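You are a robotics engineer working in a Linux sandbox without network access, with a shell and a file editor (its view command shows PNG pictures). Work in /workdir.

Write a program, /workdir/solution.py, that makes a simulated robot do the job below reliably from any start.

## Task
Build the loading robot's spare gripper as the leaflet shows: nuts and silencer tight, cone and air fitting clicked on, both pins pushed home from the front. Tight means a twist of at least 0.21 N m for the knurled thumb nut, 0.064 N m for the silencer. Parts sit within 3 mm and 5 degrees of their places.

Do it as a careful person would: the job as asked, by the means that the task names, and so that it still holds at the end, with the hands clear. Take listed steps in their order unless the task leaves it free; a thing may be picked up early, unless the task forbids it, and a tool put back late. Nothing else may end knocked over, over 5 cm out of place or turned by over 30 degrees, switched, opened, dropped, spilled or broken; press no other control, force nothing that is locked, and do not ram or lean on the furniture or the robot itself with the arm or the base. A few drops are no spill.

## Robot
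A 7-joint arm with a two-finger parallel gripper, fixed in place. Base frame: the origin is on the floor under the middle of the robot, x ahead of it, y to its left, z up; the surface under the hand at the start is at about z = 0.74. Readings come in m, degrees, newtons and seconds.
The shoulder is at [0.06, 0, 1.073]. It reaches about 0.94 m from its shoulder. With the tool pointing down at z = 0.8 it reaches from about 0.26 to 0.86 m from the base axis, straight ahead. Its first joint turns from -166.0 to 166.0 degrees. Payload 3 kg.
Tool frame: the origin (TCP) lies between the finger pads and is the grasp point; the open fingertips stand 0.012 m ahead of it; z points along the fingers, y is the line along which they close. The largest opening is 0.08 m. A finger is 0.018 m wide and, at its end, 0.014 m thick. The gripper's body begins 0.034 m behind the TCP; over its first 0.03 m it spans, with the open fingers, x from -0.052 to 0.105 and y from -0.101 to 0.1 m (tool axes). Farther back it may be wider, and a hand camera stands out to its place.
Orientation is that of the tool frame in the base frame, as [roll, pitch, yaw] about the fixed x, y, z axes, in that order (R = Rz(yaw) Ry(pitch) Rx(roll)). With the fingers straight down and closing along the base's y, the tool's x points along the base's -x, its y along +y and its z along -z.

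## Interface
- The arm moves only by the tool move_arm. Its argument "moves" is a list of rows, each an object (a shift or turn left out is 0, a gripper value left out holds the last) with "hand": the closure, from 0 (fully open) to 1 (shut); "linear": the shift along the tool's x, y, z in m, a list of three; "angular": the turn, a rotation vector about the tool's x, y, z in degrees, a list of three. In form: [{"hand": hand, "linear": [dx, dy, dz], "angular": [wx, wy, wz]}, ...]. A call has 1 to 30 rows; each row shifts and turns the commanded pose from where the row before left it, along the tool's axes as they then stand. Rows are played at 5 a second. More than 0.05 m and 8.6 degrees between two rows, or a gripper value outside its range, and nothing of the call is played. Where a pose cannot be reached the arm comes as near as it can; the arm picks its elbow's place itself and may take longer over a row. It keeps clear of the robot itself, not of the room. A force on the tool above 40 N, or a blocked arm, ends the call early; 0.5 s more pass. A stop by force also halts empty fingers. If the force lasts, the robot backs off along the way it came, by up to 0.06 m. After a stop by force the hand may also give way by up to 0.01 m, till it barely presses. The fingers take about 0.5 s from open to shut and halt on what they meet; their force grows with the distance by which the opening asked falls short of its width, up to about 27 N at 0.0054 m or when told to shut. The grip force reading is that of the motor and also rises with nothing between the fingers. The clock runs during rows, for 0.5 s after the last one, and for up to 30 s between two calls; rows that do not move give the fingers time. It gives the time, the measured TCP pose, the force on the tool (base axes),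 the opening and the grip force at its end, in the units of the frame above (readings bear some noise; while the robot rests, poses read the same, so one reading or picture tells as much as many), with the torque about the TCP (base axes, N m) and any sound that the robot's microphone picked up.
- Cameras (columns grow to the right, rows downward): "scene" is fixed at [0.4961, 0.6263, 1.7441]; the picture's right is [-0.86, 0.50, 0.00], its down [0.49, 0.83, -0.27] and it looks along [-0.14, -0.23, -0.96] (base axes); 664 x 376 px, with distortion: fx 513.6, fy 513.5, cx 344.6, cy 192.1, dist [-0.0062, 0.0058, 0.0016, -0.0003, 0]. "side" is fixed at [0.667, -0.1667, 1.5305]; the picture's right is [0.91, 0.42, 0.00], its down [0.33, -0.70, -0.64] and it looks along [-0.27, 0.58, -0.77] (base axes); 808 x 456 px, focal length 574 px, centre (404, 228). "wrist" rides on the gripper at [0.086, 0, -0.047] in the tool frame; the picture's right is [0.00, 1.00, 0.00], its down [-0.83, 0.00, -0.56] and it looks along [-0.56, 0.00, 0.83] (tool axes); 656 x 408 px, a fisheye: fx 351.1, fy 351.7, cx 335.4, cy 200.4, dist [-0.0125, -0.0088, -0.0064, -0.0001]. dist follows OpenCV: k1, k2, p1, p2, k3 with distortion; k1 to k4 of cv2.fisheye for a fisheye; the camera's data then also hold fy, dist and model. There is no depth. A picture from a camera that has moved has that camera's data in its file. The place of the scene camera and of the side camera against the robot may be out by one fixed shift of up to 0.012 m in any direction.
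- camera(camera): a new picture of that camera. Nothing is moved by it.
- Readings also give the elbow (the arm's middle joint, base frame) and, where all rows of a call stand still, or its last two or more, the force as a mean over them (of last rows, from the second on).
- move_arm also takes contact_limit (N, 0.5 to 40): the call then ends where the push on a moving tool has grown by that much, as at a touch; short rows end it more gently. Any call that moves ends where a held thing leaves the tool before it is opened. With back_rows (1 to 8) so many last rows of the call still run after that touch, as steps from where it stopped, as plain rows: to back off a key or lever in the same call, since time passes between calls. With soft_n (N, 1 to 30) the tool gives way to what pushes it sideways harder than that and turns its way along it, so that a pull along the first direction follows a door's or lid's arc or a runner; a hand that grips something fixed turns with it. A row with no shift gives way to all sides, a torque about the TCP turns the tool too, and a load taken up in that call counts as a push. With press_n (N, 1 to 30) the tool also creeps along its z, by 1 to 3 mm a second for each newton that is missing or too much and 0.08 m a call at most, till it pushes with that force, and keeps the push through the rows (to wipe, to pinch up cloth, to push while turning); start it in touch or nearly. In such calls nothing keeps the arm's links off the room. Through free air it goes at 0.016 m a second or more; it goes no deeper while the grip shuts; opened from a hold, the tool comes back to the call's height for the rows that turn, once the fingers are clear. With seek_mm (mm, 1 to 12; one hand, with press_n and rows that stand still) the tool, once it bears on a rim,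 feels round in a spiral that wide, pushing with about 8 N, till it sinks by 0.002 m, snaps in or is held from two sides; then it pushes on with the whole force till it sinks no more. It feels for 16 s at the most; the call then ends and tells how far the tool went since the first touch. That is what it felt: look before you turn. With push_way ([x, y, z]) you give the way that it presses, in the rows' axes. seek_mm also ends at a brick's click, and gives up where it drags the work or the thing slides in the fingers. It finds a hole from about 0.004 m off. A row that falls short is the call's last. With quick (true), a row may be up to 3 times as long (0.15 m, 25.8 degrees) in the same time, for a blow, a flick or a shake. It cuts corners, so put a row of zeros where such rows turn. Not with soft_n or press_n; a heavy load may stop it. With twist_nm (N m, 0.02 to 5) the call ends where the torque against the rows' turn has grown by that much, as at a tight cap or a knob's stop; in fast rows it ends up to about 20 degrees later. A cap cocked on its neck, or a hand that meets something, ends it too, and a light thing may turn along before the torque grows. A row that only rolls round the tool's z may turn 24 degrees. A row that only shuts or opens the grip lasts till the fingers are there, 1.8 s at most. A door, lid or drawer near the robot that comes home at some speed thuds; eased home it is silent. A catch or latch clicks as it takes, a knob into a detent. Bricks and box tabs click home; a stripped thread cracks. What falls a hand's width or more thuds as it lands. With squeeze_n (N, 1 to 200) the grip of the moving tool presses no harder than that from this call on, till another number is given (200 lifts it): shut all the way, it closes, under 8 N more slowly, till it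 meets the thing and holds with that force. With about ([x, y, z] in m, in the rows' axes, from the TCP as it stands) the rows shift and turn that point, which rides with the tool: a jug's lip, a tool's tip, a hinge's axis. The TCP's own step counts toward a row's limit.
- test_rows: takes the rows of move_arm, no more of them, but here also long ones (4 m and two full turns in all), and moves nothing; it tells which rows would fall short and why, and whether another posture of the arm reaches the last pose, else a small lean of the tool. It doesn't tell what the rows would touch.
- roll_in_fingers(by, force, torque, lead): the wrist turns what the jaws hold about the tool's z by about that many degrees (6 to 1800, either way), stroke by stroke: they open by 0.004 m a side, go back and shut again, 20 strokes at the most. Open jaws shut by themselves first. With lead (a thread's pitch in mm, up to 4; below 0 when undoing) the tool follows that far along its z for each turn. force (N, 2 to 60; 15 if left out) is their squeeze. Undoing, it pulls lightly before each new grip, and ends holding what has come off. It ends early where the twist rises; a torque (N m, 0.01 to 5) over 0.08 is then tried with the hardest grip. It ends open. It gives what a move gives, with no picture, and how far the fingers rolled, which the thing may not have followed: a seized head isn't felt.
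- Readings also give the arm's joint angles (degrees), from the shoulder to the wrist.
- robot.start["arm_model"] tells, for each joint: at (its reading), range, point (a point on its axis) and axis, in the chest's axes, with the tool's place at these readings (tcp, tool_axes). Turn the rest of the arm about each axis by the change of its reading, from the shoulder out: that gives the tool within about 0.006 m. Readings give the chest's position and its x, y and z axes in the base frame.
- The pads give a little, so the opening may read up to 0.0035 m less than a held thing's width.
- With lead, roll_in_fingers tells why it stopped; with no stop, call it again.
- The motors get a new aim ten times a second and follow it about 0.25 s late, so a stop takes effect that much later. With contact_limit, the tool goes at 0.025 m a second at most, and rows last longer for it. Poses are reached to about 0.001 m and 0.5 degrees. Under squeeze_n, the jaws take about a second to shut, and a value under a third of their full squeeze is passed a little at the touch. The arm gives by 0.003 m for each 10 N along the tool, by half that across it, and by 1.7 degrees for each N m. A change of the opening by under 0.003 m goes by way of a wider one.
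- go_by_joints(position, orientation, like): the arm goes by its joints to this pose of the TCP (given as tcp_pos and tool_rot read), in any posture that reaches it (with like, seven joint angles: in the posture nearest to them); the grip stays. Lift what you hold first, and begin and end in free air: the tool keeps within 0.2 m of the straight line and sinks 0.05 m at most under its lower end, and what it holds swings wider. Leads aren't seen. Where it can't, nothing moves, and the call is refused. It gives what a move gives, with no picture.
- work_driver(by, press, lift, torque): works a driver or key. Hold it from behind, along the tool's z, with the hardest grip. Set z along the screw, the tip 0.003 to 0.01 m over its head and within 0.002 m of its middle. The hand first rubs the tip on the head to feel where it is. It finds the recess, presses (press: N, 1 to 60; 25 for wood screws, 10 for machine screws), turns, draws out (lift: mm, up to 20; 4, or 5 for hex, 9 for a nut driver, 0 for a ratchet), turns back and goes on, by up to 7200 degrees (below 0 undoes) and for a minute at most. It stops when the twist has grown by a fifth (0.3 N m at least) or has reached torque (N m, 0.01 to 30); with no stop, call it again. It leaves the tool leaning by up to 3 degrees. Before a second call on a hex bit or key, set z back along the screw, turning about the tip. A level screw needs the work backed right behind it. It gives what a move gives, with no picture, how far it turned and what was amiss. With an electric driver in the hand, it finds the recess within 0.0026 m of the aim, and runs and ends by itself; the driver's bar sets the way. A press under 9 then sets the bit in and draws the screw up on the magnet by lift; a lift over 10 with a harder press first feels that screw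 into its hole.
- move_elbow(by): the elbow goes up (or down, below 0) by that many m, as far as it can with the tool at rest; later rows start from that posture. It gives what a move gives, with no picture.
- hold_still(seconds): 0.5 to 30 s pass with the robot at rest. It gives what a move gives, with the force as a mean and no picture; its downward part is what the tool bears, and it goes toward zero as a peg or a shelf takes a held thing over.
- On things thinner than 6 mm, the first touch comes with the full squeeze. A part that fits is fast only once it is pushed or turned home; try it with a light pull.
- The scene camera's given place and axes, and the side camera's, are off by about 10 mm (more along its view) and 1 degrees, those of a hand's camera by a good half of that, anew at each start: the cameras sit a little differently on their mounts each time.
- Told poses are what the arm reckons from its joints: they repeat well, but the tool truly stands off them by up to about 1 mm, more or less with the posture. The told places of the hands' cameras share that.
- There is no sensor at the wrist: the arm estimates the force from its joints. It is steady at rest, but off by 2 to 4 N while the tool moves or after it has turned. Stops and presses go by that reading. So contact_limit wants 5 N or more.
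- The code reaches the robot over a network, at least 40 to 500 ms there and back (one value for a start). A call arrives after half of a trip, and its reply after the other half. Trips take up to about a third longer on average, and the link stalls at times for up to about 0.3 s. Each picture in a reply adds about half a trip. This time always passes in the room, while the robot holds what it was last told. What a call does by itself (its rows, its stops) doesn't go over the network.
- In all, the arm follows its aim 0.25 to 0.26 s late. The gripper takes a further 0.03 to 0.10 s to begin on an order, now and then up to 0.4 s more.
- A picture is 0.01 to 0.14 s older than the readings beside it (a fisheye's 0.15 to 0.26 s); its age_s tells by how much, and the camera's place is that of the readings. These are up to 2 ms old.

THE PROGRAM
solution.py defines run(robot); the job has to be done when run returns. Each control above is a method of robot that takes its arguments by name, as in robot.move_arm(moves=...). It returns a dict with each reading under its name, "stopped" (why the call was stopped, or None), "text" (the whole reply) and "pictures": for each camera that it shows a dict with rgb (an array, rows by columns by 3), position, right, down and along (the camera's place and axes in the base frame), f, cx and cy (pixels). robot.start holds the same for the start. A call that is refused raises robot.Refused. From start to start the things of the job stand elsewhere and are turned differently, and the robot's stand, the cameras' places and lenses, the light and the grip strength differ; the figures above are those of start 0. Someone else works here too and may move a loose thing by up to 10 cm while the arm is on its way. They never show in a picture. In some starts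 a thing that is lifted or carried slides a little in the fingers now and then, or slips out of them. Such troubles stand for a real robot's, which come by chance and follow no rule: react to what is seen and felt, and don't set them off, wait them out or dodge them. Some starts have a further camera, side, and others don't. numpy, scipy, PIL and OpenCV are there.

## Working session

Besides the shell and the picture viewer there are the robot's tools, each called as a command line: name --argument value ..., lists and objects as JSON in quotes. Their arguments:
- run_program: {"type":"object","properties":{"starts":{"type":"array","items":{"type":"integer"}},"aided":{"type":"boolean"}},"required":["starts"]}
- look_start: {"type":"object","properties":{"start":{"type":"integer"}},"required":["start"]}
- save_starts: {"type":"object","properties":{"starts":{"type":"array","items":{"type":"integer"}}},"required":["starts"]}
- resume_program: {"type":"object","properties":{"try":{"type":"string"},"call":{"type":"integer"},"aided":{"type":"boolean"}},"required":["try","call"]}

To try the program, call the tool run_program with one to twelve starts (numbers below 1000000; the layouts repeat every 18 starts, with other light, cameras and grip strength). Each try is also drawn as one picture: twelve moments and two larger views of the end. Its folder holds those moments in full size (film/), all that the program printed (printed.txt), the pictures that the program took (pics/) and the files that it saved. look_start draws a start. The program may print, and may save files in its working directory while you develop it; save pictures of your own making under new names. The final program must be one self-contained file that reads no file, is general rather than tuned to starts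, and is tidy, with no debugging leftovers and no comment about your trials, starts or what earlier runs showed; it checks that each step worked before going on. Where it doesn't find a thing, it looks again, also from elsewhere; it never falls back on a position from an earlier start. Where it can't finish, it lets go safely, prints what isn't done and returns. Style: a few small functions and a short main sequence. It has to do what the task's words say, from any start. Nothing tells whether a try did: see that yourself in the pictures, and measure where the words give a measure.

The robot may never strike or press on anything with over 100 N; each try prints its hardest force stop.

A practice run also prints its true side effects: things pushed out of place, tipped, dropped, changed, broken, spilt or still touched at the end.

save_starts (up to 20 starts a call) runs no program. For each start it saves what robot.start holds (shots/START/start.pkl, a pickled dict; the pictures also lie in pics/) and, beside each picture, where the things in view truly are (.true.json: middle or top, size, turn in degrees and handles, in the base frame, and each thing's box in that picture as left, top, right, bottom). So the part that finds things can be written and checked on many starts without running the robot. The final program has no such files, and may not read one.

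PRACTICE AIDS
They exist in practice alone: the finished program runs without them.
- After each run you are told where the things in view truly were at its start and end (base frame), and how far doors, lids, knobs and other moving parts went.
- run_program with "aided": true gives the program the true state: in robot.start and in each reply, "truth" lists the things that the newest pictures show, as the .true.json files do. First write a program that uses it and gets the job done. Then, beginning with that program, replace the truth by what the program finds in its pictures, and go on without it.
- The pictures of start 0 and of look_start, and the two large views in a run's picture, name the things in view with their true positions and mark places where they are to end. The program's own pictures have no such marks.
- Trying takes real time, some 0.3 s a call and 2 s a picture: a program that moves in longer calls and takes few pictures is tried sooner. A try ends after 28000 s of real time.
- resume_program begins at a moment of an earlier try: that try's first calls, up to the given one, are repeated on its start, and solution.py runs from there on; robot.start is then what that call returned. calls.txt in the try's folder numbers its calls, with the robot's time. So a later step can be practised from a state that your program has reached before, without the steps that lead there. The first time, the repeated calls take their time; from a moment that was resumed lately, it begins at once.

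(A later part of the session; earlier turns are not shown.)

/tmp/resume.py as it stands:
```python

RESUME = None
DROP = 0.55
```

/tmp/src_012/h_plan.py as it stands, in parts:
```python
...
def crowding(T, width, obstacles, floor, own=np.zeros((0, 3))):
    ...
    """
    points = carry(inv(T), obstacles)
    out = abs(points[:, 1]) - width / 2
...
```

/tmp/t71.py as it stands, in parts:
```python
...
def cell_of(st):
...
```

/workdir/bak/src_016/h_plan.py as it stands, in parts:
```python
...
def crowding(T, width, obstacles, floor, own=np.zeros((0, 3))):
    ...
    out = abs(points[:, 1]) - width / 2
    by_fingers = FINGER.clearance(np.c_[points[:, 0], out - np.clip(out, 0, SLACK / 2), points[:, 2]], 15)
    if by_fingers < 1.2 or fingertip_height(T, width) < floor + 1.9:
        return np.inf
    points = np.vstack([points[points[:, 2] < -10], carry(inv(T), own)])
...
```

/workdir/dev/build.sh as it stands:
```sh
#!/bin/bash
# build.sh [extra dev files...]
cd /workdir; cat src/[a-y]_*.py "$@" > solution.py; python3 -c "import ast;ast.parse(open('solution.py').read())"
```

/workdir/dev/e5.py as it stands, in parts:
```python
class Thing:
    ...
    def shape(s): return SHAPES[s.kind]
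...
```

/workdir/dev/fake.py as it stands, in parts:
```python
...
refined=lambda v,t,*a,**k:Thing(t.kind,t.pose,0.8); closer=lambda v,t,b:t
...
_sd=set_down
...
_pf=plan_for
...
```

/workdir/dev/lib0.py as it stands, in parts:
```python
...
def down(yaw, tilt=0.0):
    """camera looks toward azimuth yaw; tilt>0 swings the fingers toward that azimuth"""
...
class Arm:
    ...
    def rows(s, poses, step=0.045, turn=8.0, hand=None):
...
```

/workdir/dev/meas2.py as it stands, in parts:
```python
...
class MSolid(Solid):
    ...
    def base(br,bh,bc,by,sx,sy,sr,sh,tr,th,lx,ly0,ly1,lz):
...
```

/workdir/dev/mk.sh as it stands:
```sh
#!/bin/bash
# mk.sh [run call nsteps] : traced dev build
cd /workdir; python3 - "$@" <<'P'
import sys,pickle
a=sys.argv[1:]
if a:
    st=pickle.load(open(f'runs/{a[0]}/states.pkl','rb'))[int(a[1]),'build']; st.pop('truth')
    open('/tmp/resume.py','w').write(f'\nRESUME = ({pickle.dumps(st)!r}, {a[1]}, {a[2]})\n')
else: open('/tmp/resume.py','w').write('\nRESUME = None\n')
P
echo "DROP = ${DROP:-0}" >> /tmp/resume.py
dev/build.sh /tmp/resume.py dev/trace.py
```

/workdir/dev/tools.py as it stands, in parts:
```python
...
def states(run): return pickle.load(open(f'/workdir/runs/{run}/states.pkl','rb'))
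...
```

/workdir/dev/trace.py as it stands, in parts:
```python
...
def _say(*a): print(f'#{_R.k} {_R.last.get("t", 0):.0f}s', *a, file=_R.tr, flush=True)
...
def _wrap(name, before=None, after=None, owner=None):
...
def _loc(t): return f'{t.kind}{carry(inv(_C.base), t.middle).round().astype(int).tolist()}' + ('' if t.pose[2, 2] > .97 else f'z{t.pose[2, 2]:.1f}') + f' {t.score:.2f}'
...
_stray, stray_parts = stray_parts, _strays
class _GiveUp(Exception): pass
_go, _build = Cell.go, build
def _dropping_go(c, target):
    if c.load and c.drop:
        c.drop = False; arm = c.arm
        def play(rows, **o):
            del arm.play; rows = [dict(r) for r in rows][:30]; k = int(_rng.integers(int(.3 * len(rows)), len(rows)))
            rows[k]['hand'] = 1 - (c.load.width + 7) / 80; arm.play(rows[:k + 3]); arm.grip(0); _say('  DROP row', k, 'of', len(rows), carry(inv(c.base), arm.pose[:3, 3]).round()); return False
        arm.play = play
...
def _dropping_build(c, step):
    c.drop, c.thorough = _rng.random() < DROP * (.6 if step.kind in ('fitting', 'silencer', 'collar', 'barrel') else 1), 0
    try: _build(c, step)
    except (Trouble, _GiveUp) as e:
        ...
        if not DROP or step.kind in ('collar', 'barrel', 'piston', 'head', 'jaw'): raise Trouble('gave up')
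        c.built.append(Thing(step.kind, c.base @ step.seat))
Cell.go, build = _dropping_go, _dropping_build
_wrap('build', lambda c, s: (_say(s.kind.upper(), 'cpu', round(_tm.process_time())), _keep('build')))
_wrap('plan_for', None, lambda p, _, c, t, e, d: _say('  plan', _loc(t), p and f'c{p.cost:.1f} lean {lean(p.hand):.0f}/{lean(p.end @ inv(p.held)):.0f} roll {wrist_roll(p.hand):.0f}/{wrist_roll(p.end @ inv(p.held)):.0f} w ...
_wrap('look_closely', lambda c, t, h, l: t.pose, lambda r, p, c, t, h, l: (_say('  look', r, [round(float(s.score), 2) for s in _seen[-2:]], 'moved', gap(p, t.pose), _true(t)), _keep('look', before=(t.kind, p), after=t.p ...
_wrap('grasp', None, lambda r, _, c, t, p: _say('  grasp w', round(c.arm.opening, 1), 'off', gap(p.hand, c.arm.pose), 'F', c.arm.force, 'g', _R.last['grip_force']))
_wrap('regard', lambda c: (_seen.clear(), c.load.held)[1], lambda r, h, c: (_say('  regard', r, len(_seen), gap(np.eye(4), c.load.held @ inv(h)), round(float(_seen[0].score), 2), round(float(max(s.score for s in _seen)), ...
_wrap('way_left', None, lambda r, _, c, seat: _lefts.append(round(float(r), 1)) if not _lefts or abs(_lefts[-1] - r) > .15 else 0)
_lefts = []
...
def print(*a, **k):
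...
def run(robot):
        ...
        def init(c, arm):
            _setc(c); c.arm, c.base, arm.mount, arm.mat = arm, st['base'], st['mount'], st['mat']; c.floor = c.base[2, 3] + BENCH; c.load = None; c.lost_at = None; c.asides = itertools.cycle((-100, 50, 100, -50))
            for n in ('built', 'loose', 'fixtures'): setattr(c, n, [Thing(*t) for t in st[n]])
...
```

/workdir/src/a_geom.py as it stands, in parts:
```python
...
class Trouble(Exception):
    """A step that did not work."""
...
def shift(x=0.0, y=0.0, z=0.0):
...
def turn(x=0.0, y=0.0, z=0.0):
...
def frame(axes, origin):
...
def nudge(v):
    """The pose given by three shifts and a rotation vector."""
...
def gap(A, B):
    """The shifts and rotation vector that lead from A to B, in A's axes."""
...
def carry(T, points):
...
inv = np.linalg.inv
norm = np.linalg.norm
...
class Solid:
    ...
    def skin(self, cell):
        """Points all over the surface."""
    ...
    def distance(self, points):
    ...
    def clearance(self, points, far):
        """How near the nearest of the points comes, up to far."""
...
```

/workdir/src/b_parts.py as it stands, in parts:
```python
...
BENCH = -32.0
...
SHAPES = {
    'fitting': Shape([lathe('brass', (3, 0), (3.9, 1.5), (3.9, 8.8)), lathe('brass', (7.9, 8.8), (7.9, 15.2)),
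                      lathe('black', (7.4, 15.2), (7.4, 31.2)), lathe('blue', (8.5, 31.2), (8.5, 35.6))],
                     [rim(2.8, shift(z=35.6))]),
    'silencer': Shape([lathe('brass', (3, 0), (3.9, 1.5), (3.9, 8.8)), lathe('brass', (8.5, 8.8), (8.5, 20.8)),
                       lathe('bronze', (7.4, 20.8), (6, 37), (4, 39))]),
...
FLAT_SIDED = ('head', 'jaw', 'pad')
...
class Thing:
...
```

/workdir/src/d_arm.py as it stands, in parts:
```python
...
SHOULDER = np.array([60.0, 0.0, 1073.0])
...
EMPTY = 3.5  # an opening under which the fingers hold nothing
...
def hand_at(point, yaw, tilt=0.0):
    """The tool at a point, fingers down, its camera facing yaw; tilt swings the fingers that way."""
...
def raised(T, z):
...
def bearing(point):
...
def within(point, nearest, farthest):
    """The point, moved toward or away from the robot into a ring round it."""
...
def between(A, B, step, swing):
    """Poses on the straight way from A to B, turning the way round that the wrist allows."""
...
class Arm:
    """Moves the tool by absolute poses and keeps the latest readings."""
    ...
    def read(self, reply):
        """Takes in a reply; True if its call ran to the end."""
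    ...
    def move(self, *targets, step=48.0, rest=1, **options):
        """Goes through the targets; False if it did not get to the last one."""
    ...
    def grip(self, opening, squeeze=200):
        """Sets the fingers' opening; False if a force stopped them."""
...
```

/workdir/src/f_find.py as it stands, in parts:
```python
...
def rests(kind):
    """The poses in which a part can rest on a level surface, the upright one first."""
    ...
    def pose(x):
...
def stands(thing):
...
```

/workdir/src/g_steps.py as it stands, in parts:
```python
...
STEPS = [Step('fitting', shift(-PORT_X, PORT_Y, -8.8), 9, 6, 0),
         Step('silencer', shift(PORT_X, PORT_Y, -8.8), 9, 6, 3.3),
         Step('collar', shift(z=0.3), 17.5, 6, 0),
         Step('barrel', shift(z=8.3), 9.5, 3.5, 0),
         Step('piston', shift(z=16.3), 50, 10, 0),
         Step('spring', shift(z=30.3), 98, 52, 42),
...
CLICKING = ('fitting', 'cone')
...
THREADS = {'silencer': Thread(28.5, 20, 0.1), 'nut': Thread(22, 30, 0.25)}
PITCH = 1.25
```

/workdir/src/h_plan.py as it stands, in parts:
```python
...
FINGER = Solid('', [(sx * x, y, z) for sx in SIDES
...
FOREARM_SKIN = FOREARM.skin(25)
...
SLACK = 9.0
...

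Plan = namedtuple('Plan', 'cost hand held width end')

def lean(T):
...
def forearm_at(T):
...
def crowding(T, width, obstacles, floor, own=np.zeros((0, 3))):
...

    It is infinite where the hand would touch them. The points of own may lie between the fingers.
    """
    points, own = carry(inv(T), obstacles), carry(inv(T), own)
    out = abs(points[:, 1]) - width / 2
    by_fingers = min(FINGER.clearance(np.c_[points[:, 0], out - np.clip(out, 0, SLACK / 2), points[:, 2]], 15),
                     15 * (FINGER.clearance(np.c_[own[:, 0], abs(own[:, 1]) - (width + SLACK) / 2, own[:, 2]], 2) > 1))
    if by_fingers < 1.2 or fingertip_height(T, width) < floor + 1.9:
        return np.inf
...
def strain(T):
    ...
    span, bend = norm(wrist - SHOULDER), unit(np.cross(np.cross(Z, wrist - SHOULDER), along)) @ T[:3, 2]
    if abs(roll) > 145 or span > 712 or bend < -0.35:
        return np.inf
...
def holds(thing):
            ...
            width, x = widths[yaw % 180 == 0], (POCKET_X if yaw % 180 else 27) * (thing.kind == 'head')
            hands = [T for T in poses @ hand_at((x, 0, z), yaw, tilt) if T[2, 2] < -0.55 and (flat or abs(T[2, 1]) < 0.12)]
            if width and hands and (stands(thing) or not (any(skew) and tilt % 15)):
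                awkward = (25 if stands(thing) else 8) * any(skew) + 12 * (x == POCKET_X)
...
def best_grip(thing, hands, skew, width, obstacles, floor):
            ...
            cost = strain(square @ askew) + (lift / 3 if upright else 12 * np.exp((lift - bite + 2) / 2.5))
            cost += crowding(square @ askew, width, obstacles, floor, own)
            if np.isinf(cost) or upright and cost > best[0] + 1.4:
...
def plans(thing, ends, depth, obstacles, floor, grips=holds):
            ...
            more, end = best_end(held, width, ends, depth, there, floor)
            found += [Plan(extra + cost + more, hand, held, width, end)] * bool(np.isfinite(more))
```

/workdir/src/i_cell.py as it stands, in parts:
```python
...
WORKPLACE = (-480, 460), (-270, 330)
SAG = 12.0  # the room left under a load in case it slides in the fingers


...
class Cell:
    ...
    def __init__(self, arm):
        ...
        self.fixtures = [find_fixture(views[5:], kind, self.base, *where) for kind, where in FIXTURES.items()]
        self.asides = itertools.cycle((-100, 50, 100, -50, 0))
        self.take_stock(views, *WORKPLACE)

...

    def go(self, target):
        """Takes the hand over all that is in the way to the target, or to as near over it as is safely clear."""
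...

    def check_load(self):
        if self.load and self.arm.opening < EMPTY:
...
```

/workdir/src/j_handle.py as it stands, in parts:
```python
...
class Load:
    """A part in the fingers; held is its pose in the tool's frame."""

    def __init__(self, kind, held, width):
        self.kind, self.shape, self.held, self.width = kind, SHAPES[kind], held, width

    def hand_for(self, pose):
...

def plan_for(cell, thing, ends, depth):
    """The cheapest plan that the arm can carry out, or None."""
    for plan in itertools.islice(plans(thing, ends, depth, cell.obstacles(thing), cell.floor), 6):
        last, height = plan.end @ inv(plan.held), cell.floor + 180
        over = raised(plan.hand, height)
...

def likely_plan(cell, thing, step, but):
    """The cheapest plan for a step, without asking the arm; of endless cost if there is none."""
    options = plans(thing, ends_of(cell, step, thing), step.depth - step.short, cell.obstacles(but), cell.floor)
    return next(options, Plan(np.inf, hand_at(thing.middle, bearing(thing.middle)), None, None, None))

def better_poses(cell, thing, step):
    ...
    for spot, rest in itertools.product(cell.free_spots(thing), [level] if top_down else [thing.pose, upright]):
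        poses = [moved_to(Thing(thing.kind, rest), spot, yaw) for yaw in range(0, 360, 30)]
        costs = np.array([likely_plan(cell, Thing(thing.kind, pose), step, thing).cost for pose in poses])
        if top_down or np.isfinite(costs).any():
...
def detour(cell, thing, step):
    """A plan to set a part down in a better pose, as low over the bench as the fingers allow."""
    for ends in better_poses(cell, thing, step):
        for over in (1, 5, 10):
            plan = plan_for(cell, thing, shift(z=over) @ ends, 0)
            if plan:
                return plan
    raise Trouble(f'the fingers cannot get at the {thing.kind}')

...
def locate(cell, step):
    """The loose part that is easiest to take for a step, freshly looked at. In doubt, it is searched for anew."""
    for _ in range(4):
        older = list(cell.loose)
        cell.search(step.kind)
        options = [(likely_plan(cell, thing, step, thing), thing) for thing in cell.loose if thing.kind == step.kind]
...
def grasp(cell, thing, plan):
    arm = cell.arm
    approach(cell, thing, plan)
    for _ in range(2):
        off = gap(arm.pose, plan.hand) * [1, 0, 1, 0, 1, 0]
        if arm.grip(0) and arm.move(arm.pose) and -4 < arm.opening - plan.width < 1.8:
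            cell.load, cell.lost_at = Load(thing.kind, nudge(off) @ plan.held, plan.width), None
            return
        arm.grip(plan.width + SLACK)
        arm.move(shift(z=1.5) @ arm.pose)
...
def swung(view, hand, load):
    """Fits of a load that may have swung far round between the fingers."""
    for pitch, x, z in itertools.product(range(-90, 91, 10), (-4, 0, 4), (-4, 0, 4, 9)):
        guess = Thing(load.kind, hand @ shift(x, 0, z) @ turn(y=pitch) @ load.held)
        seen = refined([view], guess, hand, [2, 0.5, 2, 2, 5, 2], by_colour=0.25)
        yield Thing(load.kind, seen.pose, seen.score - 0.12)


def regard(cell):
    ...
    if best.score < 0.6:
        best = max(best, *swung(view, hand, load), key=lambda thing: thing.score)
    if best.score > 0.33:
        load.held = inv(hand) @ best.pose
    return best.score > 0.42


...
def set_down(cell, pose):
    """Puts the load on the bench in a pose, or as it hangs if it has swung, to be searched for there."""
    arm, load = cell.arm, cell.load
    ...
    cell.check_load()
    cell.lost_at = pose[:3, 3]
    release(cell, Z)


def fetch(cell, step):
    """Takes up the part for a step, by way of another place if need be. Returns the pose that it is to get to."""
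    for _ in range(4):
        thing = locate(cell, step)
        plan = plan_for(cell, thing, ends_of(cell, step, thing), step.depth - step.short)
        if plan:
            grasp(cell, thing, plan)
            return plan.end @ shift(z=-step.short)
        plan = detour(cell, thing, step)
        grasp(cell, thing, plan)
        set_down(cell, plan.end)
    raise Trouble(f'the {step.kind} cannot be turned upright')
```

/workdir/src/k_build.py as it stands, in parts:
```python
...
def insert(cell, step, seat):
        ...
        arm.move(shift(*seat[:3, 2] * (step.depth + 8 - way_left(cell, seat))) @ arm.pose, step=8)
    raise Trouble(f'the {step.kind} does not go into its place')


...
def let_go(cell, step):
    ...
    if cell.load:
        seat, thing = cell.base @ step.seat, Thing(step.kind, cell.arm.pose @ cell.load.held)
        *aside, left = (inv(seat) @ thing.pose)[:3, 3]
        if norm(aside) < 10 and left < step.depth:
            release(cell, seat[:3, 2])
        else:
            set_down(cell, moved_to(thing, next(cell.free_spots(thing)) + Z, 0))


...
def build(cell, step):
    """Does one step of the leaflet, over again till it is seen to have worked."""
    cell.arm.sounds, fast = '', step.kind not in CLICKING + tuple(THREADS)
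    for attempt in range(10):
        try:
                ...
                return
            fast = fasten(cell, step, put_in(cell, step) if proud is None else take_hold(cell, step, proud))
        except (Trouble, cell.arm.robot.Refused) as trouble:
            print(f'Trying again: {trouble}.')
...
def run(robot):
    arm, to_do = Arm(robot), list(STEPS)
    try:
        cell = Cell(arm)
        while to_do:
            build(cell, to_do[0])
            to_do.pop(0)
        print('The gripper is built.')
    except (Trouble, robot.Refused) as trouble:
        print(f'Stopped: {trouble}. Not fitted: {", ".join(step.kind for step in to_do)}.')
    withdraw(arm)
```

```bash
cd /workdir && python3 - <<'E'
def sub(p,a,b,n=1):
    s=open(p).read(); assert s.count(a)==n,(p,a,s.count(a)); open(p,'w').write(s.replace(a,b))
p='src/h_plan.py'
sub(p,'''            hands = [T for T in poses @ hand_at((x, 0, z), yaw, tilt) if T[2, 2] < -0.55 and (flat or abs(T[2, 1]) < 0.12)]
            if width and hands and''','''            hands = poses @ hand_at((x, 0, z), yaw, tilt)
            hands = hands[(hands[:, 2, 2] < -0.55) & (flat | (abs(hands[:, 2, 1]) < 0.12))]
            if width and len(hands) and''')
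sub(p,'''    by_fingers = min(FINGER.clearance(np.c_[points[:, 0], out - np.clip(out, 0, SLACK / 2), points[:, 2]], 15),
                     15 * (FINGER.clearance(np.c_[own[:, 0], abs(own[:, 1]) - (width + SLACK) / 2, own[:, 2]], 2) > 1))
    if by_fingers < 1.2 or fingertip''','''    by_fingers = FINGER.clearance(np.c_[points[:, 0], out - np.clip(out, 0, SLACK / 2), points[:, 2]], 15)
    by_own = FINGER.clearance(np.c_[own[:, 0], abs(own[:, 1]) - (width + SLACK) / 2, own[:, 2]], 2)
    if min(by_fingers, by_own) < 1.2 or fingertip''')
sub(p,'''Plan = namedtuple('Plan', 'cost hand held width end')''','''Plan = namedtuple('Plan', 'cost hand held width end grips')''')
sub(p,'''[Plan(extra + cost + more, hand, held, width, end)]''','''[Plan(extra + cost + more, hand, held, width, end, grips)]''')
sub(p,'span > 712','span > 716')

p='src/i_cell.py'
sub(p,'''SAG = 12.0  # the room left under a load in case it slides in the fingers
''','')
sub(p,'''        self.asides = itertools.cycle((-100, 50, 100, -50, 0))
''','''        self.asides, self.failed_grips, self.headroom = itertools.cycle((-100, 50, 100, -50, 0)), [], 12.0
''')
s=open(p).read(); a=s.index('    def go(self, target):'); b=s.index('    def check_load')
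s=s[:a]+'''    def lift_needed(self, T, height_at):
        """How far the hand at T must rise till it, its load and the forearm are clear over everything."""
        points = [carry(T, HAND_SKIN), carry(forearm_at(T), FOREARM_SKIN)]
        if self.load:
            points.append(carry(T @ self.load.held, self.load.shape.skin[::5]) - self.load.sag * Z)
        points = np.vstack(points)
        return self.headroom + max(np.maximum(height_at(points), self.floor) - points[:, 2])

    def go(self, target):
        """Takes the hand over all that is in the way to the target, or to as near over it as is safely clear."""
        arm, height_at = self.arm, relief(self.obstacles())
        way = [frame(T[:3, :3], within(T[:3, 3], 310, np.inf)) for T in between(arm.pose, target, 30.0, 8.0)[:-1]]
        way = [arm.pose] + way + [target]
        needs = maximum_filter1d([T[2, 3] + self.lift_needed(T, height_at) for T in way], 3)
        if self.load is None:
            needs[:-1] = np.maximum(needs[:-1], self.floor + 135)
        heights = np.minimum(np.maximum.accumulate(needs), np.maximum.accumulate(needs[::-1])[::-1])
        way = [raised(T, z) for T, z in zip(way, heights)]
        done = arm.move(way[0], *way)
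        self.check_load()
        if not done:
            arm.move(*way[np.argmin([norm(gap(arm.pose, T)) for T in way]) - 1 - len(way)::-1] or way[:1])
            self.headroom = min(self.headroom + 12, 48)
            raise Trouble('the arm did not get to where it was sent')

'''+s[b:]
open(p,'w').write(s)
sub(p,'''            arm.move(*way[np.argmin([norm(gap(arm.pose, T)) for T in way]) - 1 - len(way)::-1] or way[:1])
''','''            passed = max(np.argmin([norm(gap(arm.pose, T)) for T in way]), 1)
            arm.move(*way[:passed][::-1])
''')

p='src/j_handle.py'
sub(p,'''    """A part in the fingers; held is its pose in the tool's frame."""''','''    """A part in the fingers; held is its pose in the tool's frame, and it may hang lower than that by sag."""''')
sub(p,'''        self.kind, self.shape, self.held, self.width = kind, SHAPES[kind], held, width
''','''        self.kind, self.shape, self.held, self.width, self.sag = kind, SHAPES[kind], held, width, 12.0
''')
sub(p,'''def plan_for(cell, thing, ends, depth):
    """The cheapest plan that the arm can carry out, or None."""
    for plan in itertools.islice(plans(thing, ends, depth, cell.obstacles(thing), cell.floor), 6):
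''','''def plan_for(cell, thing, ends, depth, grips=holds):
    """The cheapest plan that the arm can carry out and whose grip has not failed before, or None."""
    options = (plan for plan in plans(thing, ends, depth, cell.obstacles(thing), cell.floor, grips)
               if all(norm(gap(T, plan.hand)) > 14 for T in cell.failed_grips))
    for plan in itertools.islice(options, 6):
''')
sub(p,'''def likely_plan(''','''def turned_on(thing, spot):
    return [moved_to(thing, spot, yaw) for yaw in range(0, 360, 30)]


def likely_plan(''')
sub(p,'hand_at(thing.middle, bearing(thing.middle)), None, None, None))','hand_at(thing.middle, bearing(thing.middle)), *[None] * 4))')
sub(p,'''        poses = [moved_to(Thing(thing.kind, rest), spot, yaw) for yaw in range(0, 360, 30)]
''','''        poses = turned_on(Thing(thing.kind, rest), spot)
''')
sub(p,'''    """A plan to set a part down in a better pose, as low over the bench as the fingers allow."""
    for ends in better_poses(cell, thing, step):
        for over in (1, 5, 10):
            plan = plan_for(cell, thing, shift(z=over) @ ends, 0)
            if plan:
                return plan
''','''    """A plan to set a part down in a better pose, or else in a freer place, as low as the fingers allow."""
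    freer = [turned_on(thing, spot) for spot in cell.free_spots(thing)]
    for grips, choices in ((holds, better_poses(cell, thing, step)), (pinches, freer)):
        for ends in choices if plan_for(cell, thing, shift(z=10) @ np.vstack(freer), 0, grips) else ():
            for over in (1, 5, 10):
                plan = plan_for(cell, thing, shift(z=over) @ ends, 0, grips)
                if plan:
                    return plan
''')
sub(p,'''    arm = cell.arm
    approach(cell, thing, plan)
    for _ in range(2):
        off = gap(arm.pose, plan.hand) * [1, 0, 1, 0, 1, 0]
        if arm.grip(0) and arm.move(arm.pose) and -4 < arm.opening - plan.width < 1.8:
            cell.load, cell.lost_at = Load(thing.kind, nudge(off) @ plan.held, plan.width), None
            return
''','''    """Takes hold of a part. A mere pinch is gentle, and may turn the part till it is narrower."""
    arm, (squeeze, least) = cell.arm, (12, EMPTY) if plan.grips is pinches else (200, plan.width - 4)
    cell.failed_grips.append(plan.hand)
    approach(cell, thing, plan)
    for _ in range(2):
        off = gap(arm.pose, plan.hand) * [1, 0, 1, 0, 1, 0]
        if arm.grip(0, squeeze) and arm.move(arm.pose, rest=2) and least < arm.opening < plan.width + 1.8:
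            cell.load, cell.lost_at = Load(thing.kind, nudge(off) @ plan.held, plan.width), None
            cell.failed_grips.clear()
            return
''')
sub(p,'''    """Fits of a load that may have swung far round between the fingers."""
    for pitch, x, z in itertools.product(range(-90, 91, 10), (-4, 0, 4), (-4, 0, 4, 9)):
        guess = Thing(load.kind, hand @ shift(x, 0, z) @ turn(y=pitch) @ load.held)
        seen = refined([view], guess, hand, [2, 0.5, 2, 2, 5, 2], by_colour=0.25)
        yield Thing(load.kind, seen.pose, seen.score - 0.12)
''','''    """Fits of a load that its weight may have swung far down between the fingers."""
    mass = carry(load.held, load.shape.mass)
    for pitch, x, z in itertools.product(range(-90, 91, 10), (-4, 0, 4), (-4, 0, 4, 9)):
        if carry(turn(y=pitch), mass)[2] > mass[2] + 3:
            guess = Thing(load.kind, hand @ shift(x, 0, z) @ turn(y=pitch) @ load.held)
            seen = refined([view], guess, hand, [2, 0.5, 2, 2, 5, 2], by_colour=0.25)
            yield Thing(load.kind, seen.pose, seen.score - 0.12)
''')
sub(p,'''        best = max(best, *swung(view, hand, load), key=lambda thing: thing.score)
    if best.score > 0.33:
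        load.held = inv(hand) @ best.pose
    return best.score > 0.42
''','''        best = max([best, *swung(view, hand, load)], key=lambda thing: thing.score)
    if best.score > 0.33:
        load.held = inv(hand) @ best.pose
    else:
        load.sag = max(norm(carry(load.held, load.shape.corners), axis=1))
    return best.score > 0.42
''')
sub(p,'''    """Puts the load on the bench in a pose, or as it hangs if it has swung, to be searched for there."""''',
'''    """Puts the load on the bench in a pose, or as it hangs if it has swung. What may roll is searched for anew."""''')
sub(p,'''    cell.lost_at = pose[:3, 3]
    release(cell, Z)
''','''    release(cell, Z)
    cell.loose.append(Thing(load.kind, pose))
    if load.kind not in FLAT_SIDED:
        cell.forget(cell.loose[-1])


def put_aside(cell):
    """Sets the load down on a free spot, as it stands or else with the fingers straight down."""
    load, now = cell.load, cell.arm.pose
    for hand, over in itertools.product((now, hand_at(now[:3, 3], 0)), (1, 5, 10, 20)):
        thing = Thing(load.kind, hand @ load.held)
        ends = [end for spot in cell.free_spots(thing) for end in turned_on(thing, spot + over * Z)]
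        cost, end = best_end(load.held, load.width, ends, 0, cell.obstacles(), cell.floor)
        if cost < 30:
            return set_down(cell, end)
    raise Trouble(f'there is no room to put the {load.kind} down')
''')
sub(p,'''    for _ in range(4):
        thing = locate(cell, step)
        plan = plan_for''','''    for _ in range(5):
        thing = locate(cell, step)
        plan = plan_for''')

p='src/k_build.py'
sub(p,'''    raise Trouble(f'the {step.kind} does not go into its place')
''','''    if step.kind == 'pad':  # its two ends look alike, so it may be the wrong way up
        load.held = load.held @ shift(*load.shape.middle) @ turn(x=180) @ shift(*-load.shape.middle)
    raise Trouble(f'the {step.kind} does not go into its place')
''')
sub(p,'''        seat, thing = cell.base @ step.seat, Thing(step.kind, cell.arm.pose @ cell.load.held)
        *aside, left = (inv(seat) @ thing.pose)[:3, 3]
''','''        seat = cell.base @ step.seat
        *aside, left = (inv(seat) @ cell.arm.pose @ cell.load.held)[:3, 3]
''')
sub(p,'''            set_down(cell, moved_to(thing, next(cell.free_spots(thing)) + Z, 0))
''','''            put_aside(cell)


def knocked_off(cell):
    """How many of the parts that were last put on, and only rest there, have gone; they no longer count as built."""
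    for count, step in enumerate(STEPS[:len(cell.built) - 1][::-1]):
        last = cell.built.pop()
        if step.kind in FASTENED or any(inspect(cell, step, aside) is not None for aside in (-25, 25, 0)):
            cell.built.append(last)
            return count
''')
sub(p,'''    """Does one step of the leaflet, over again till it is seen to have worked."""
    cell.arm.sounds, fast = '', step.kind not in CLICKING + tuple(THREADS)
''','''    """Does one step of the leaflet, over again till it is seen to have worked or an earlier one is seen undone."""
    cell.arm.sounds, fast = '', step.kind not in FASTENED
''')
sub(p,'''                return
            fast = fasten(''','''                return
            if attempt and proud is None and knocked_off(cell):
                return
            fast = fasten(''')
sub(p,'''    arm, to_do = Arm(robot), list(STEPS)
    try:
        cell = Cell(arm)
        while to_do:
            build(cell, to_do[0])
            to_do.pop(0)
        print('The gripper is built.')
    except (Trouble, robot.Refused) as trouble:
        print(f'Stopped: {trouble}. Not fitted: {", ".join(step.kind for step in to_do)}.')
''','''    arm, to_do = Arm(robot), STEPS
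    try:
        cell = Cell(arm)
        for _ in range(2 * len(STEPS)):
            if to_do:
                build(cell, to_do[0])
                to_do = STEPS[len(cell.built) - 1:]
    except (Trouble, robot.Refused) as trouble:
        print(f'Stopped: {trouble}.')
    print(f'Not fitted: {", ".join(step.kind for step in to_do)}.' if to_do else 'The gripper is built.')
''')
sub('src/g_steps.py','''PITCH = 1.25
''','''PITCH = 1.25
FASTENED = (*CLICKING, *THREADS)
''')
E
cat dev/fake.py | head -80
```

```text
"""kinematic stand-in for the robot: catches plain errors; pictures are stale"""
import sys; sys.path.insert(0,'/workdir/dev')
exec(open('/workdir/dev/tools.py').read())
s=int(sys.argv[1]); b,L=pickle.load(open(f'/tmp/found{s}.pkl','rb')); pic=raw(RUNS[s],5)['pic']
class Fake:
    class Refused(Exception): pass
    def __init__(f): f.T=hand_at(carry(b,[0,-100,250]),0); f.w=80; f.start=f.rep(); f.n=0; f.t=0
    def rep(f,**k): return dict(tool_rot=Rotation.from_matrix(f.T[:3,:3]).as_euler('xyz',degrees=True),tcp_pos=f.T[:3,3]/1000,gripper_width=f.w/1000,wrist_force=[0,0,0],grip_force=0,**{'joint angles':[0]*7},text='heard: snap',**k)
    def move_arm(f,moves,**k):
        assert 1<=len(moves)<=30; f.n+=1; f.t+=.9+.2*len(moves)
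        for r in moves:
            l,a=np.array(r.get('linear',[0,0,0]))*1000,np.array(r.get('angular',[0,0,0]))
            assert norm(l)<=50 and (norm(a)<=8.6 or norm(a[:2])+norm(l)==0 and abs(a[2])<=24),(l,a)
            f.T=f.T@nudge(np.r_[l,a]*(0.2 if 'twist_nm' in k else 1)); assert abs(wrist_roll(f.T))<160
            if 'hand' in r: f.w=80*(1-r['hand']) if r['hand']<1 else f.w-9
        return f.rep(stopped='twist' if 'twist_nm' in k else None)
    def test_rows(f,moves): assert len(moves)<=30,len(moves); return dict(text='ok')
    def camera(f,camera):
        C=f.T@CAMERA; return dict(pictures=dict(wrist=dict(pic,position=C[:3,3]/1000,right=C[:3,0],down=C[:3,1],along=C[:3,2])))
def init(c,arm):
    c.arm,c.base=arm,b; c.floor=b[2,3]+BENCH; c.load=None; c.lost_at=None; c.asides=itertools.cycle((0,)); c.built=[Thing('base',b)]; c.fixtures=[Thing(k,T) for k,T,_ in L[:3]]; c.loose=[Thing(k,T) for k,T,_ in L[3:]]
Cell.__init__=init
View.lacks=lambda *a:False
refined=lambda v,t,*a,**k:Thing(t.kind,t.pose,0.8); closer=lambda v,t,b:t
def start_thread(*a): pass
Cell.check_load=lambda c:None
_sd=set_down
def set_down(c,p):
    print('  set down',c.load.kind,carry(inv(b),p[:3,3]).round(),(inv(b)@p)[:3,2].round(1),'lean',lean(c.arm.pose).round(),'cpu',round(time.process_time())); k=c.load; _sd(c,p); c.lost_at=None; c.loose.append(Thing(k.kind,shift(z=c.floor-carry(p,k.shape.corners)[:,2].min())@p))
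_pf=plan_for
def plan_for(c,t,e,d):
    p=_pf(c,t,e,d)
    if p and not stands(t) and t.kind!='pin' or p and p.cost>17: print('  plan',t.kind,f'c{p.cost:.1f} lean {lean(p.hand):.0f}/{lean(p.end @ inv(p.held)):.0f} at {inv(p.held)[:3, 3].round()}')
    return p
_st=stroke
def stroke(*a,**k):
    r=_st(*a,**k)
    if k and os.environ.get("V"): print(r,a[3])
    return r
r=Fake(); run(r); print(s,'calls',r.n,'t',round(r.t),'cpu',round(time.process_time()))
```

```bash
cd /workdir && python3 - <<'E'
def sub(p,a,b,n=1):
    s=open(p).read(); assert s.count(a)==n,(p,a,s.count(a)); open(p,'w').write(s.replace(a,b))
sub('src/j_handle.py','''                    return plan
    raise Trouble(f'the fingers cannot get''','''                    return plan
    cell.failed_grips.clear()
    raise Trouble(f'the fingers cannot get''')
p='dev/fake.py'
sub(p,"c.asides=itertools.cycle((0,));","c.asides=itertools.cycle((0,)); c.failed_grips=[]; c.headroom=12;")
sub(p,"_sd(c,p); c.lost_at=None; c.loose.append(","n=len(c.loose); _sd(c,p); c.lost_at=None; c.loose[n:]=[]; c.loose.append(")
sub(p,"""def plan_for(c,t,e,d):
    p=_pf(c,t,e,d)
    if p and not stands(t) and t.kind!='pin' or p and p.cost>17: print('  plan',t.kind,""","""def plan_for(c,t,e,d,g=holds):
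    p=_pf(c,t,e,d,g)
    if p and not stands(t) and t.kind!='pin' or p and p.cost>17: print('  plan',t.kind,g.__name__,""")
p='dev/trace.py'
sub(p,"lambda p, _, c, t, e, d: _say('  plan', _loc(t), p and","lambda p, _, c, t, e, d, g=holds: _say('  plan', g.__name__, _loc(t), p and")
sub(p,"arm.play(rows[:k + 3]); arm.grip(0)","arm.play(rows[:k + 3] + [{}] * 3); arm.grip(0)")
sub(p,"c.asides = itertools.cycle((-100, 50, 100, -50))","c.asides = itertools.cycle((-100, 50, 100, -50)); c.failed_grips = []; c.headroom = 12")
E
export OMP_NUM_THREADS=1; (for s in 0 1 2 3 4 5 6 7 8; do timeout 280 python3 dev/fake.py $s; done > /tmp/o1.txt 2>&1 &  for s in 9 10 11 12 13 14 15 16 17; do timeout 280 python3 dev/fake.py $s; done > /tmp/o2.txt 2>&1; wait); cat /tmp/o1.txt /tmp/o2.txt | grep -v "is built" | cut -c1-130
```

```text
  plan jaw holds c12.1 lean 2/2 at [-10.  -0.  60.]
  plan jaw holds c12.1 lean 2/2 at [-10.  -0.  60.]
  set down jaw [357. -92. -24.] [ 0.1  1.  -0. ] lean 2.0 cpu 25
  plan jaw holds c24.1 lean 32/60 at [-13.  -0.  60.]
  plan pin holds c17.5 lean 9/33 at [-4. -7. 71.]
  plan pin holds c17.1 lean 12/44 at [-4. -7. 71.]
0 calls 501 t 945 cpu 58
  plan pin holds c19.2 lean 16/32 at [ 8.  3. 71.]
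1 calls 483 t 931 cpu 32
  plan pin holds c17.1 lean 1/32 at [-4. -7. 71.]
  plan pin holds c19.4 lean 25/25 at [-5. -9. 71.]
2 calls 489 t 935 cpu 44
  plan silencer holds c27.3 lean 49/43 at [-3. -9. 23.]
  plan pin holds c17.1 lean 1/43 at [-4. -7. 71.]
3 calls 491 t 934 cpu 41
  plan pin holds c18.9 lean 10/33 at [-4. -8. 66.]
  plan pin holds c17.6 lean 11/44 at [-4. -7. 71.]
4 calls 488 t 937 cpu 46
  plan pin holds c17.6 lean 14/32 at [ 8.  2. 71.]
  plan pad holds c17.5 lean 25/25 at [ 0. -0. 27.]
5 calls 496 t 950 cpu 42
  plan fitting holds c20.1 lean 1/1 at [4. 5. 8.]
  plan fitting holds c31.6 lean 31/31 at [7. 9. 5.]
  set down fitting [337. -19. -23.] [ 0.5 -0.9  0. ] lean 31.0 cpu 28
  plan fitting holds c19.2 lean 29/60 at [ 6.  6. 27.]
6 calls 502 t 950 cpu 76
  plan fitting holds c28.0 lean 29/60 at [ 6.  7. 27.]
  plan pin holds c17.1 lean 1/32 at [-4. -7. 71.]
7 calls 488 t 935 cpu 56
  plan pin holds c20.0 lean 15/31 at [ 9.  3. 71.]
8 calls 434 t 870 cpu 41
  plan fitting holds c10.3 lean 0/0 at [ 4.  4. 20.]
  plan fitting holds c17.2 lean 0/6 at [ 6.  7. 16.]
  set down fitting [ 366. -155.  -23.] [0.5 0.9 0. ] lean 0.0 cpu 28
  plan fitting holds c19.6 lean 45/45 at [ 6.  6. 27.]
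  plan pin holds c17.1 lean 10/33 at [-4. -7. 71.]
  plan pin holds c17.9 lean 10/44 at [-4. -7. 71.]
9 calls 501 t 946 cpu 67
  plan pin holds c21.0 lean 11/30 at [10.  3. 71.]
10 calls 490 t 944 cpu 42
  plan pin holds c19.6 lean 27/25 at [10.  3. 71.]
  plan pin holds c20.2 lean 15/32 at [ 9.  3. 71.]
11 calls 492 t 941 cpu 26
Trying again: the fingers cannot get at the jaw.
12 calls 475 t 901 cpu 46
  plan silencer holds c4.8 lean 1/1 at [-2. -6. 23.]
  plan silencer holds c4.8 lean 1/2 at [-2. -6. 23.]
  set down silencer [ 370. -114.  -19.] [ 0.3  1.  -0.2] lean 1.0 cpu 15
  plan silencer holds c24.3 lean 49/43 at [-2. -9. 23.]
  plan pin holds c17.9 lean 12/33 at [-4. -7. 71.]
  plan pin holds c18.1 lean 1/43 at [-4. -8. 71.]
13 calls 505 t 960 cpu 59
  plan pin holds c17.5 lean 11/33 at [-4. -7. 71.]
  plan pin holds c19.7 lean 1/1 at [-3. -6. 20.]
  plan pin holds c19.7 lean 1/2 at [-3. -6. 20.]
  set down pin [ 330. -192.  -23.] [ 0.8  0.6 -0. ] lean 1.0 cpu 72
14 calls 521 t 972 cpu 84
  plan silencer holds c25.1 lean 27/58 at [-3. -9. 24.]
15 calls 494 t 935 cpu 43
  plan silencer holds c10.3 lean 3/3 at [-2. -7.  5.]
  plan silencer holds c10.6 lean 3/3 at [-2. -7.  5.]
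  set down silencer [ 346. -142.  -20.] [ 0.7 -0.7 -0.1] lean 3.0 cpu 23
  plan silencer holds c20.7 lean 42/48 at [-2. -9. 23.]
16 calls 524 t 992 cpu 65
  plan pin holds c21.2 lean 16/32 at [ 9.  3. 71.]
17 calls 488 t 933 cpu 33
```

```bash
cd /workdir && cat > /tmp/t72.py <<'E'
exec(open('/workdir/dev/tools.py').read())
b,L=pickle.load(open('/tmp/found12.pkl','rb')); c=Cell.__new__(Cell); c.base=b; c.floor=b[2,3]+BENCH; c.failed_grips=[]
c.built=[Thing('base',b)]+[Thing(s.kind,b@s.seat) for s in STEPS[:12]]; c.fixtures=[Thing(k,T) for k,T,_ in L[:3]]
c.loose=[Thing(k,T) for k,T,_ in L[3:] if k in ('pin','pad') or k=='jaw' and T[2,2]<.9]
t=[t for t in c.loose if t.kind=='jaw'][0]; print(inv(b)@t.pose, norm((t.middle-SHOULDER)[:2]))
print([(u.kind,carry(inv(b),u.middle).round()) for u in c.loose])
obs=c.obstacles(t)
for g in (holds,pinches):
    out=[]
    for extra,hands,skew,width in g(t):
        cost,hand,sq=best_grip(t,hands,skew,width,near(obs,t.pose),c.floor)
        if cost<np.inf: out.append((round(cost+extra,1),round(lean(hand)),skew,round(width),(inv(t.pose)@hand)[:3,3].round().tolist(),[crowding(shift(z=z)@hand,width,obs,c.floor)<np.inf for z in range(25,130,20)].count(False)))
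    print(g.__name__,len(out)); [print('  ',o) for o in sorted(out)[:6]]
freer=[turned_on(t,s) for s in c.free_spots(t)]
for g in (holds,pinches): p=next(plans(t,shift(z=10)@np.vstack(freer),0,obs,c.floor,g),None); print(p and p.cost)
print([carry(inv(b),s).round() for s in c.free_spots(t)])
E
export OMP_NUM_THREADS=1; python3 /tmp/t72.py; grep -h "jaw\[" runs/014_start48/trace.txt | cut -c1-160
```

```text
[[ -0.    -0.01   1.    43.85]
 [ -1.     0.    -0.    79.05]
 [ -0.    -1.    -0.01 -15.63]
 [  0.     0.     0.     1.  ]] 602.5756776852622
[('jaw', array([ 86.,  79., -16.])), ('pin', array([ 249., -124.,  -15.])), ('pin', array([ 206., -163.,  -16.])), ('pad', array([ 108., -153.,  -15.])), ('pad', array([228., -21., -15.]))]
holds 0
pinches 0
None
None
[array([   0., -170.,  -32.]), array([360., -50., -32.]), array([-210.,   10.,  -32.]), array([-105., -170.,  -32.])]
#32 45s   stock ['pin[249, -124, -16]z0.0 0.86', 'pin[206, -163, -16]z0.0 0.83', 'jaw[85, 79, -16]z0.0 0.60'] missing {}
#663 1042s   plan jaw[250, 163, 10] 0.77 c1.4 lean 0/0 roll 63/29 w32 at [ 0. -0. 73.]
#685 1084s   plan jaw[-31, 0, 127] 1.00 c1.2 lean 0/0 roll 29/29 w32 at [-0.  0. 73.]
#700 1110s   plan jaw[86, 79, -16]z0.0 0.60 None
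#701 1110s   plan jaw[86, 79, -16]z0.0 0.60 c35.7 lean 33/30 roll -133/-121 w11.8 at [ 0.  -7.7 11. ]
#719 1179s   plan jaw[0, -168, -16]z0.0 1.00 c14.8 lean 35/55 roll 50/-55 w8 at [-0.  -2.8 73. ]
#742 1230s   plan jaw[31, 0, 127] 1.00 c1.3 lean 0/0 roll 35/35 w32 at [-0.  0. 73.]
```

```bash
cd /workdir && python3 - <<'E'
def sub(p,a,b,n=1):
    s=open(p).read(); assert s.count(a)==n,(p,a,s.count(a)); open(p,'w').write(s.replace(a,b))
p='src/h_plan.py'
sub(p,'points, own = carry(inv(T), obstacles), carry(inv(T), own)','points = carry(inv(T), obstacles)')
sub(p,"The points of own may lie between the fingers.","own are the points, in the tool's frame, of what it takes.")
sub(p,"crowding(square @ askew, width, obstacles, floor, own)","crowding(square @ askew, width, obstacles, floor, carry(inv(square), own))")
E
export OMP_NUM_THREADS=1; python3 /tmp/t72.py | tail -12
cat > /tmp/t73.py <<'E'
exec(open('/tmp/t71.py').read().split("if __name__")[0])
rng=np.random.default_rng(int(sys.argv[1])); runs=sorted(glob.glob('runs/01[45]_start*/states.pkl')); t00=time.time(); res=[]; cache={}
def touching(t,c):
    p=carry(t.pose,t.shape.skin[::2])
    return any(min(s.distance(carry(inv(o.pose),p)).min() for s in o.shape.solids)<.7 for o in c.built+c.fixtures+c.loose if norm(o.middle-t.middle)<400)
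while time.time()-t00<500:
    r=runs[rng.integers(len(runs))].split('/')[1]; S=cache.setdefault(r,None) or cache.__setitem__(r,states(r)) or cache[r]
    K=[k for k in S if k[1]=='build']; st=S[K[rng.integers(len(K))]]; c=cell_of(st); step=STEPS[len(c.built)-1]
    L=[t for t in c.loose if t.kind==step.kind]
    if not L: continue
    src=L[rng.integers(len(L))]; c.loose.remove(src); R=[p for p in rests(step.kind) if p[2,2]<.9 or step.kind in('collar','head')]
    u=rng.uniform(0,1); spot=src.middle*(1-u)+u*c.base[:3,3]+rng.normal(0,45,3); spot[2]=c.floor
    t=Thing(step.kind,moved_to(Thing(step.kind,R[rng.integers(len(R))]),spot,rng.uniform(0,360)))
    x,y,_=carry(inv(c.base),t.middle); ly=carry(inv(c.fixtures[-1].pose),t.middle)
    if y<-235 or ly[1]>0 and abs(ly[0])<210 or touching(t,c): continue
    d=turn(z=rng.uniform(0,360))[:3,0]*3
    for i in range(int(rng.uniform(0,40))):
        n=Thing(t.kind,shift(*d)@t.pose)
        if touching(n,c): break
        t=n
    if carry(inv(c.base),t.middle)[1]<-235: continue
    obs=c.obstacles(); ends=shift(z=10)@np.vstack([turned_on(t,s) for s in c.free_spots(t)])
    g=next((g.__name__ for g in (holds,pinches) if next(plans(t,ends,0,obs,c.floor,g),None)),'none')
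    res.append((g,r,len(c.built)-1,t.kind,t.pose,st))
    if g=='none': print(r,len(c.built)-1,t.kind,carry(inv(c.base),t.middle).round(),(inv(c.base)@t.pose)[:3,2].round(1),'r',round(norm((t.middle-SHOULDER)[:2])),flush=True)
print(Counter(r[0] for r in res)); pickle.dump([r for r in res if r[0]!='holds'],open(f'/tmp/syn{sys.argv[1]}.pkl','wb'))
E
(python3 /tmp/t73.py 1 > /tmp/o1.txt 2>&1 & python3 /tmp/t73.py 2 > /tmp/o2.txt 2>&1; wait); cat /tmp/o1.txt /tmp/o2.txt | tail -70
```

```text
 [ -0.    -1.    -0.01 -15.63]
 [  0.     0.     0.     1.  ]] 602.5756776852622
[('jaw', array([ 86.,  79., -16.])), ('pin', array([ 249., -124.,  -15.])), ('pin', array([ 206., -163.,  -16.])), ('pad', array([ 108., -153.,  -15.])), ('pad', array([228., -21., -15.]))]
holds 4
   (np.float64(19.4), 34, (15, 0), 8, [0.0, -7.0, 73.0], 0)
   (np.float64(19.4), 34, (15, 0), 8, [0.0, -7.0, 73.0], 0)
   (np.float64(23.3), 30, (0, -15), 8, [0.0, -11.0, 73.0], 3)
   (np.float64(23.3), 30, (0, -15), 8, [0.0, -11.0, 73.0], 3)
pinches 0
23.752472089836292
None
[array([   0., -170.,  -32.]), array([360., -50., -32.]), array([-210.,   10.,  -32.]), array([-105., -170.,  -32.])]
014_start51 14 pin [-37. -88. -25.] [-1.  0.  0.] r 448
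015_start119 11 jaw [214. -64. -27.] [-1.   0.3 -0. ] r 432
014_start51 11 jaw [-24. 107. -16.] [ 1.  -0.2 -0. ] r 637
015_start124 16 pad [  8. 195. -12.] [ 0.8 -0.6 -0. ] r 804
015_start124 14 pin [127.  -2. -25.] [-0.1  1.   0. ] r 635
014_start42 1 silencer [131.  -9. -23.] [ 0.7 -0.7 -0.2] r 564
015_start113 12 jaw [114. 210. -27.] [-0.3 -1.  -0. ] r 834
014_start51 6 head [  -8. -108.  -14.] [-0.  0. -1.] r 422
Counter({'holds': 253, 'pinches': 45, 'none': 8})
014_start52 8 nut [-129.  -16.  -22.] [ 0.  0. -1.] r 591
015_start113 0 fitting [108. 105. -24.] [-0.3 -0.9  0. ] r 729
015_start124 7 nut [-130.   -6.  -22.] [-0.  0. -1.] r 602
014_start38 15 pad [-33. 215. -24.] [-1. -0. -0.] r 803
015_start119 16 pad [142. 354. -24.] [-0.7 -0.7 -0. ] r 817
014_start50 7 nut [-32.  65. -18.] [ 1.  -0.2 -0. ] r 494
015_start113 9 bush [  6.  89. -20.] [-1.  -0.3 -0. ] r 715
Counter({'holds': 291, 'pinches': 40, 'none': 7})
```

```bash
cd /workdir && python3 - <<'E'
def sub(p,a,b,n=1):
    s=open(p).read(); assert s.count(a)==n,(p,a,s.count(a)); open(p,'w').write(s.replace(a,b))
p='dev/trace.py'
sub(p,"""DROP * (.6 if step.kind in ('fitting', 'silencer', 'collar', 'barrel') else 1), 0
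""","""DROP * (.6 if step.kind in ('fitting', 'silencer', 'collar', 'barrel', 'head', 'pin') else 1.7 if step.kind == 'pad' else 1), 0
    c.pinch = c.drop and _rng.random() < .35
""")
sub(p,"Cell.go, build = _dropping_go, _dropping_build\n","""Cell.go, build = _dropping_go, _dropping_build
_plan_for = plan_for
def plan_for(c, t, e, d, g=holds):
    if g is pinches: c.pinch = False
    return None if c.pinch and not c.drop and t.pose[2, 2] < .97 else _plan_for(c, t, e, d, g)
_wrap('knocked_off', None, lambda r, _, c: r and _say('  KNOCKED', r))
""")
sub(p,"        c.built.append(Thing(step.kind, c.base @ step.seat))\n","        c.built.append(Thing(step.kind, c.base @ step.seat)); _skipped.append(step)\n")
sub(p,"class _GiveUp(Exception): pass\n","""class _GiveUp(Exception): pass
_skipped, _inspect = [], inspect
def inspect(c, s, a): return 0 if any(s is q for q in _skipped) else _inspect(c, s, a)
""")
E
export OMP_NUM_THREADS=1; python3 dev/fake.py 12 | tail -8; DROP=0.55 dev/mk.sh
```

```text
  plan jaw holds c30.6 lean 34/60 at [-0. -7. 73.]
The gripper is built.
12 calls 491 t 946 cpu 42
```

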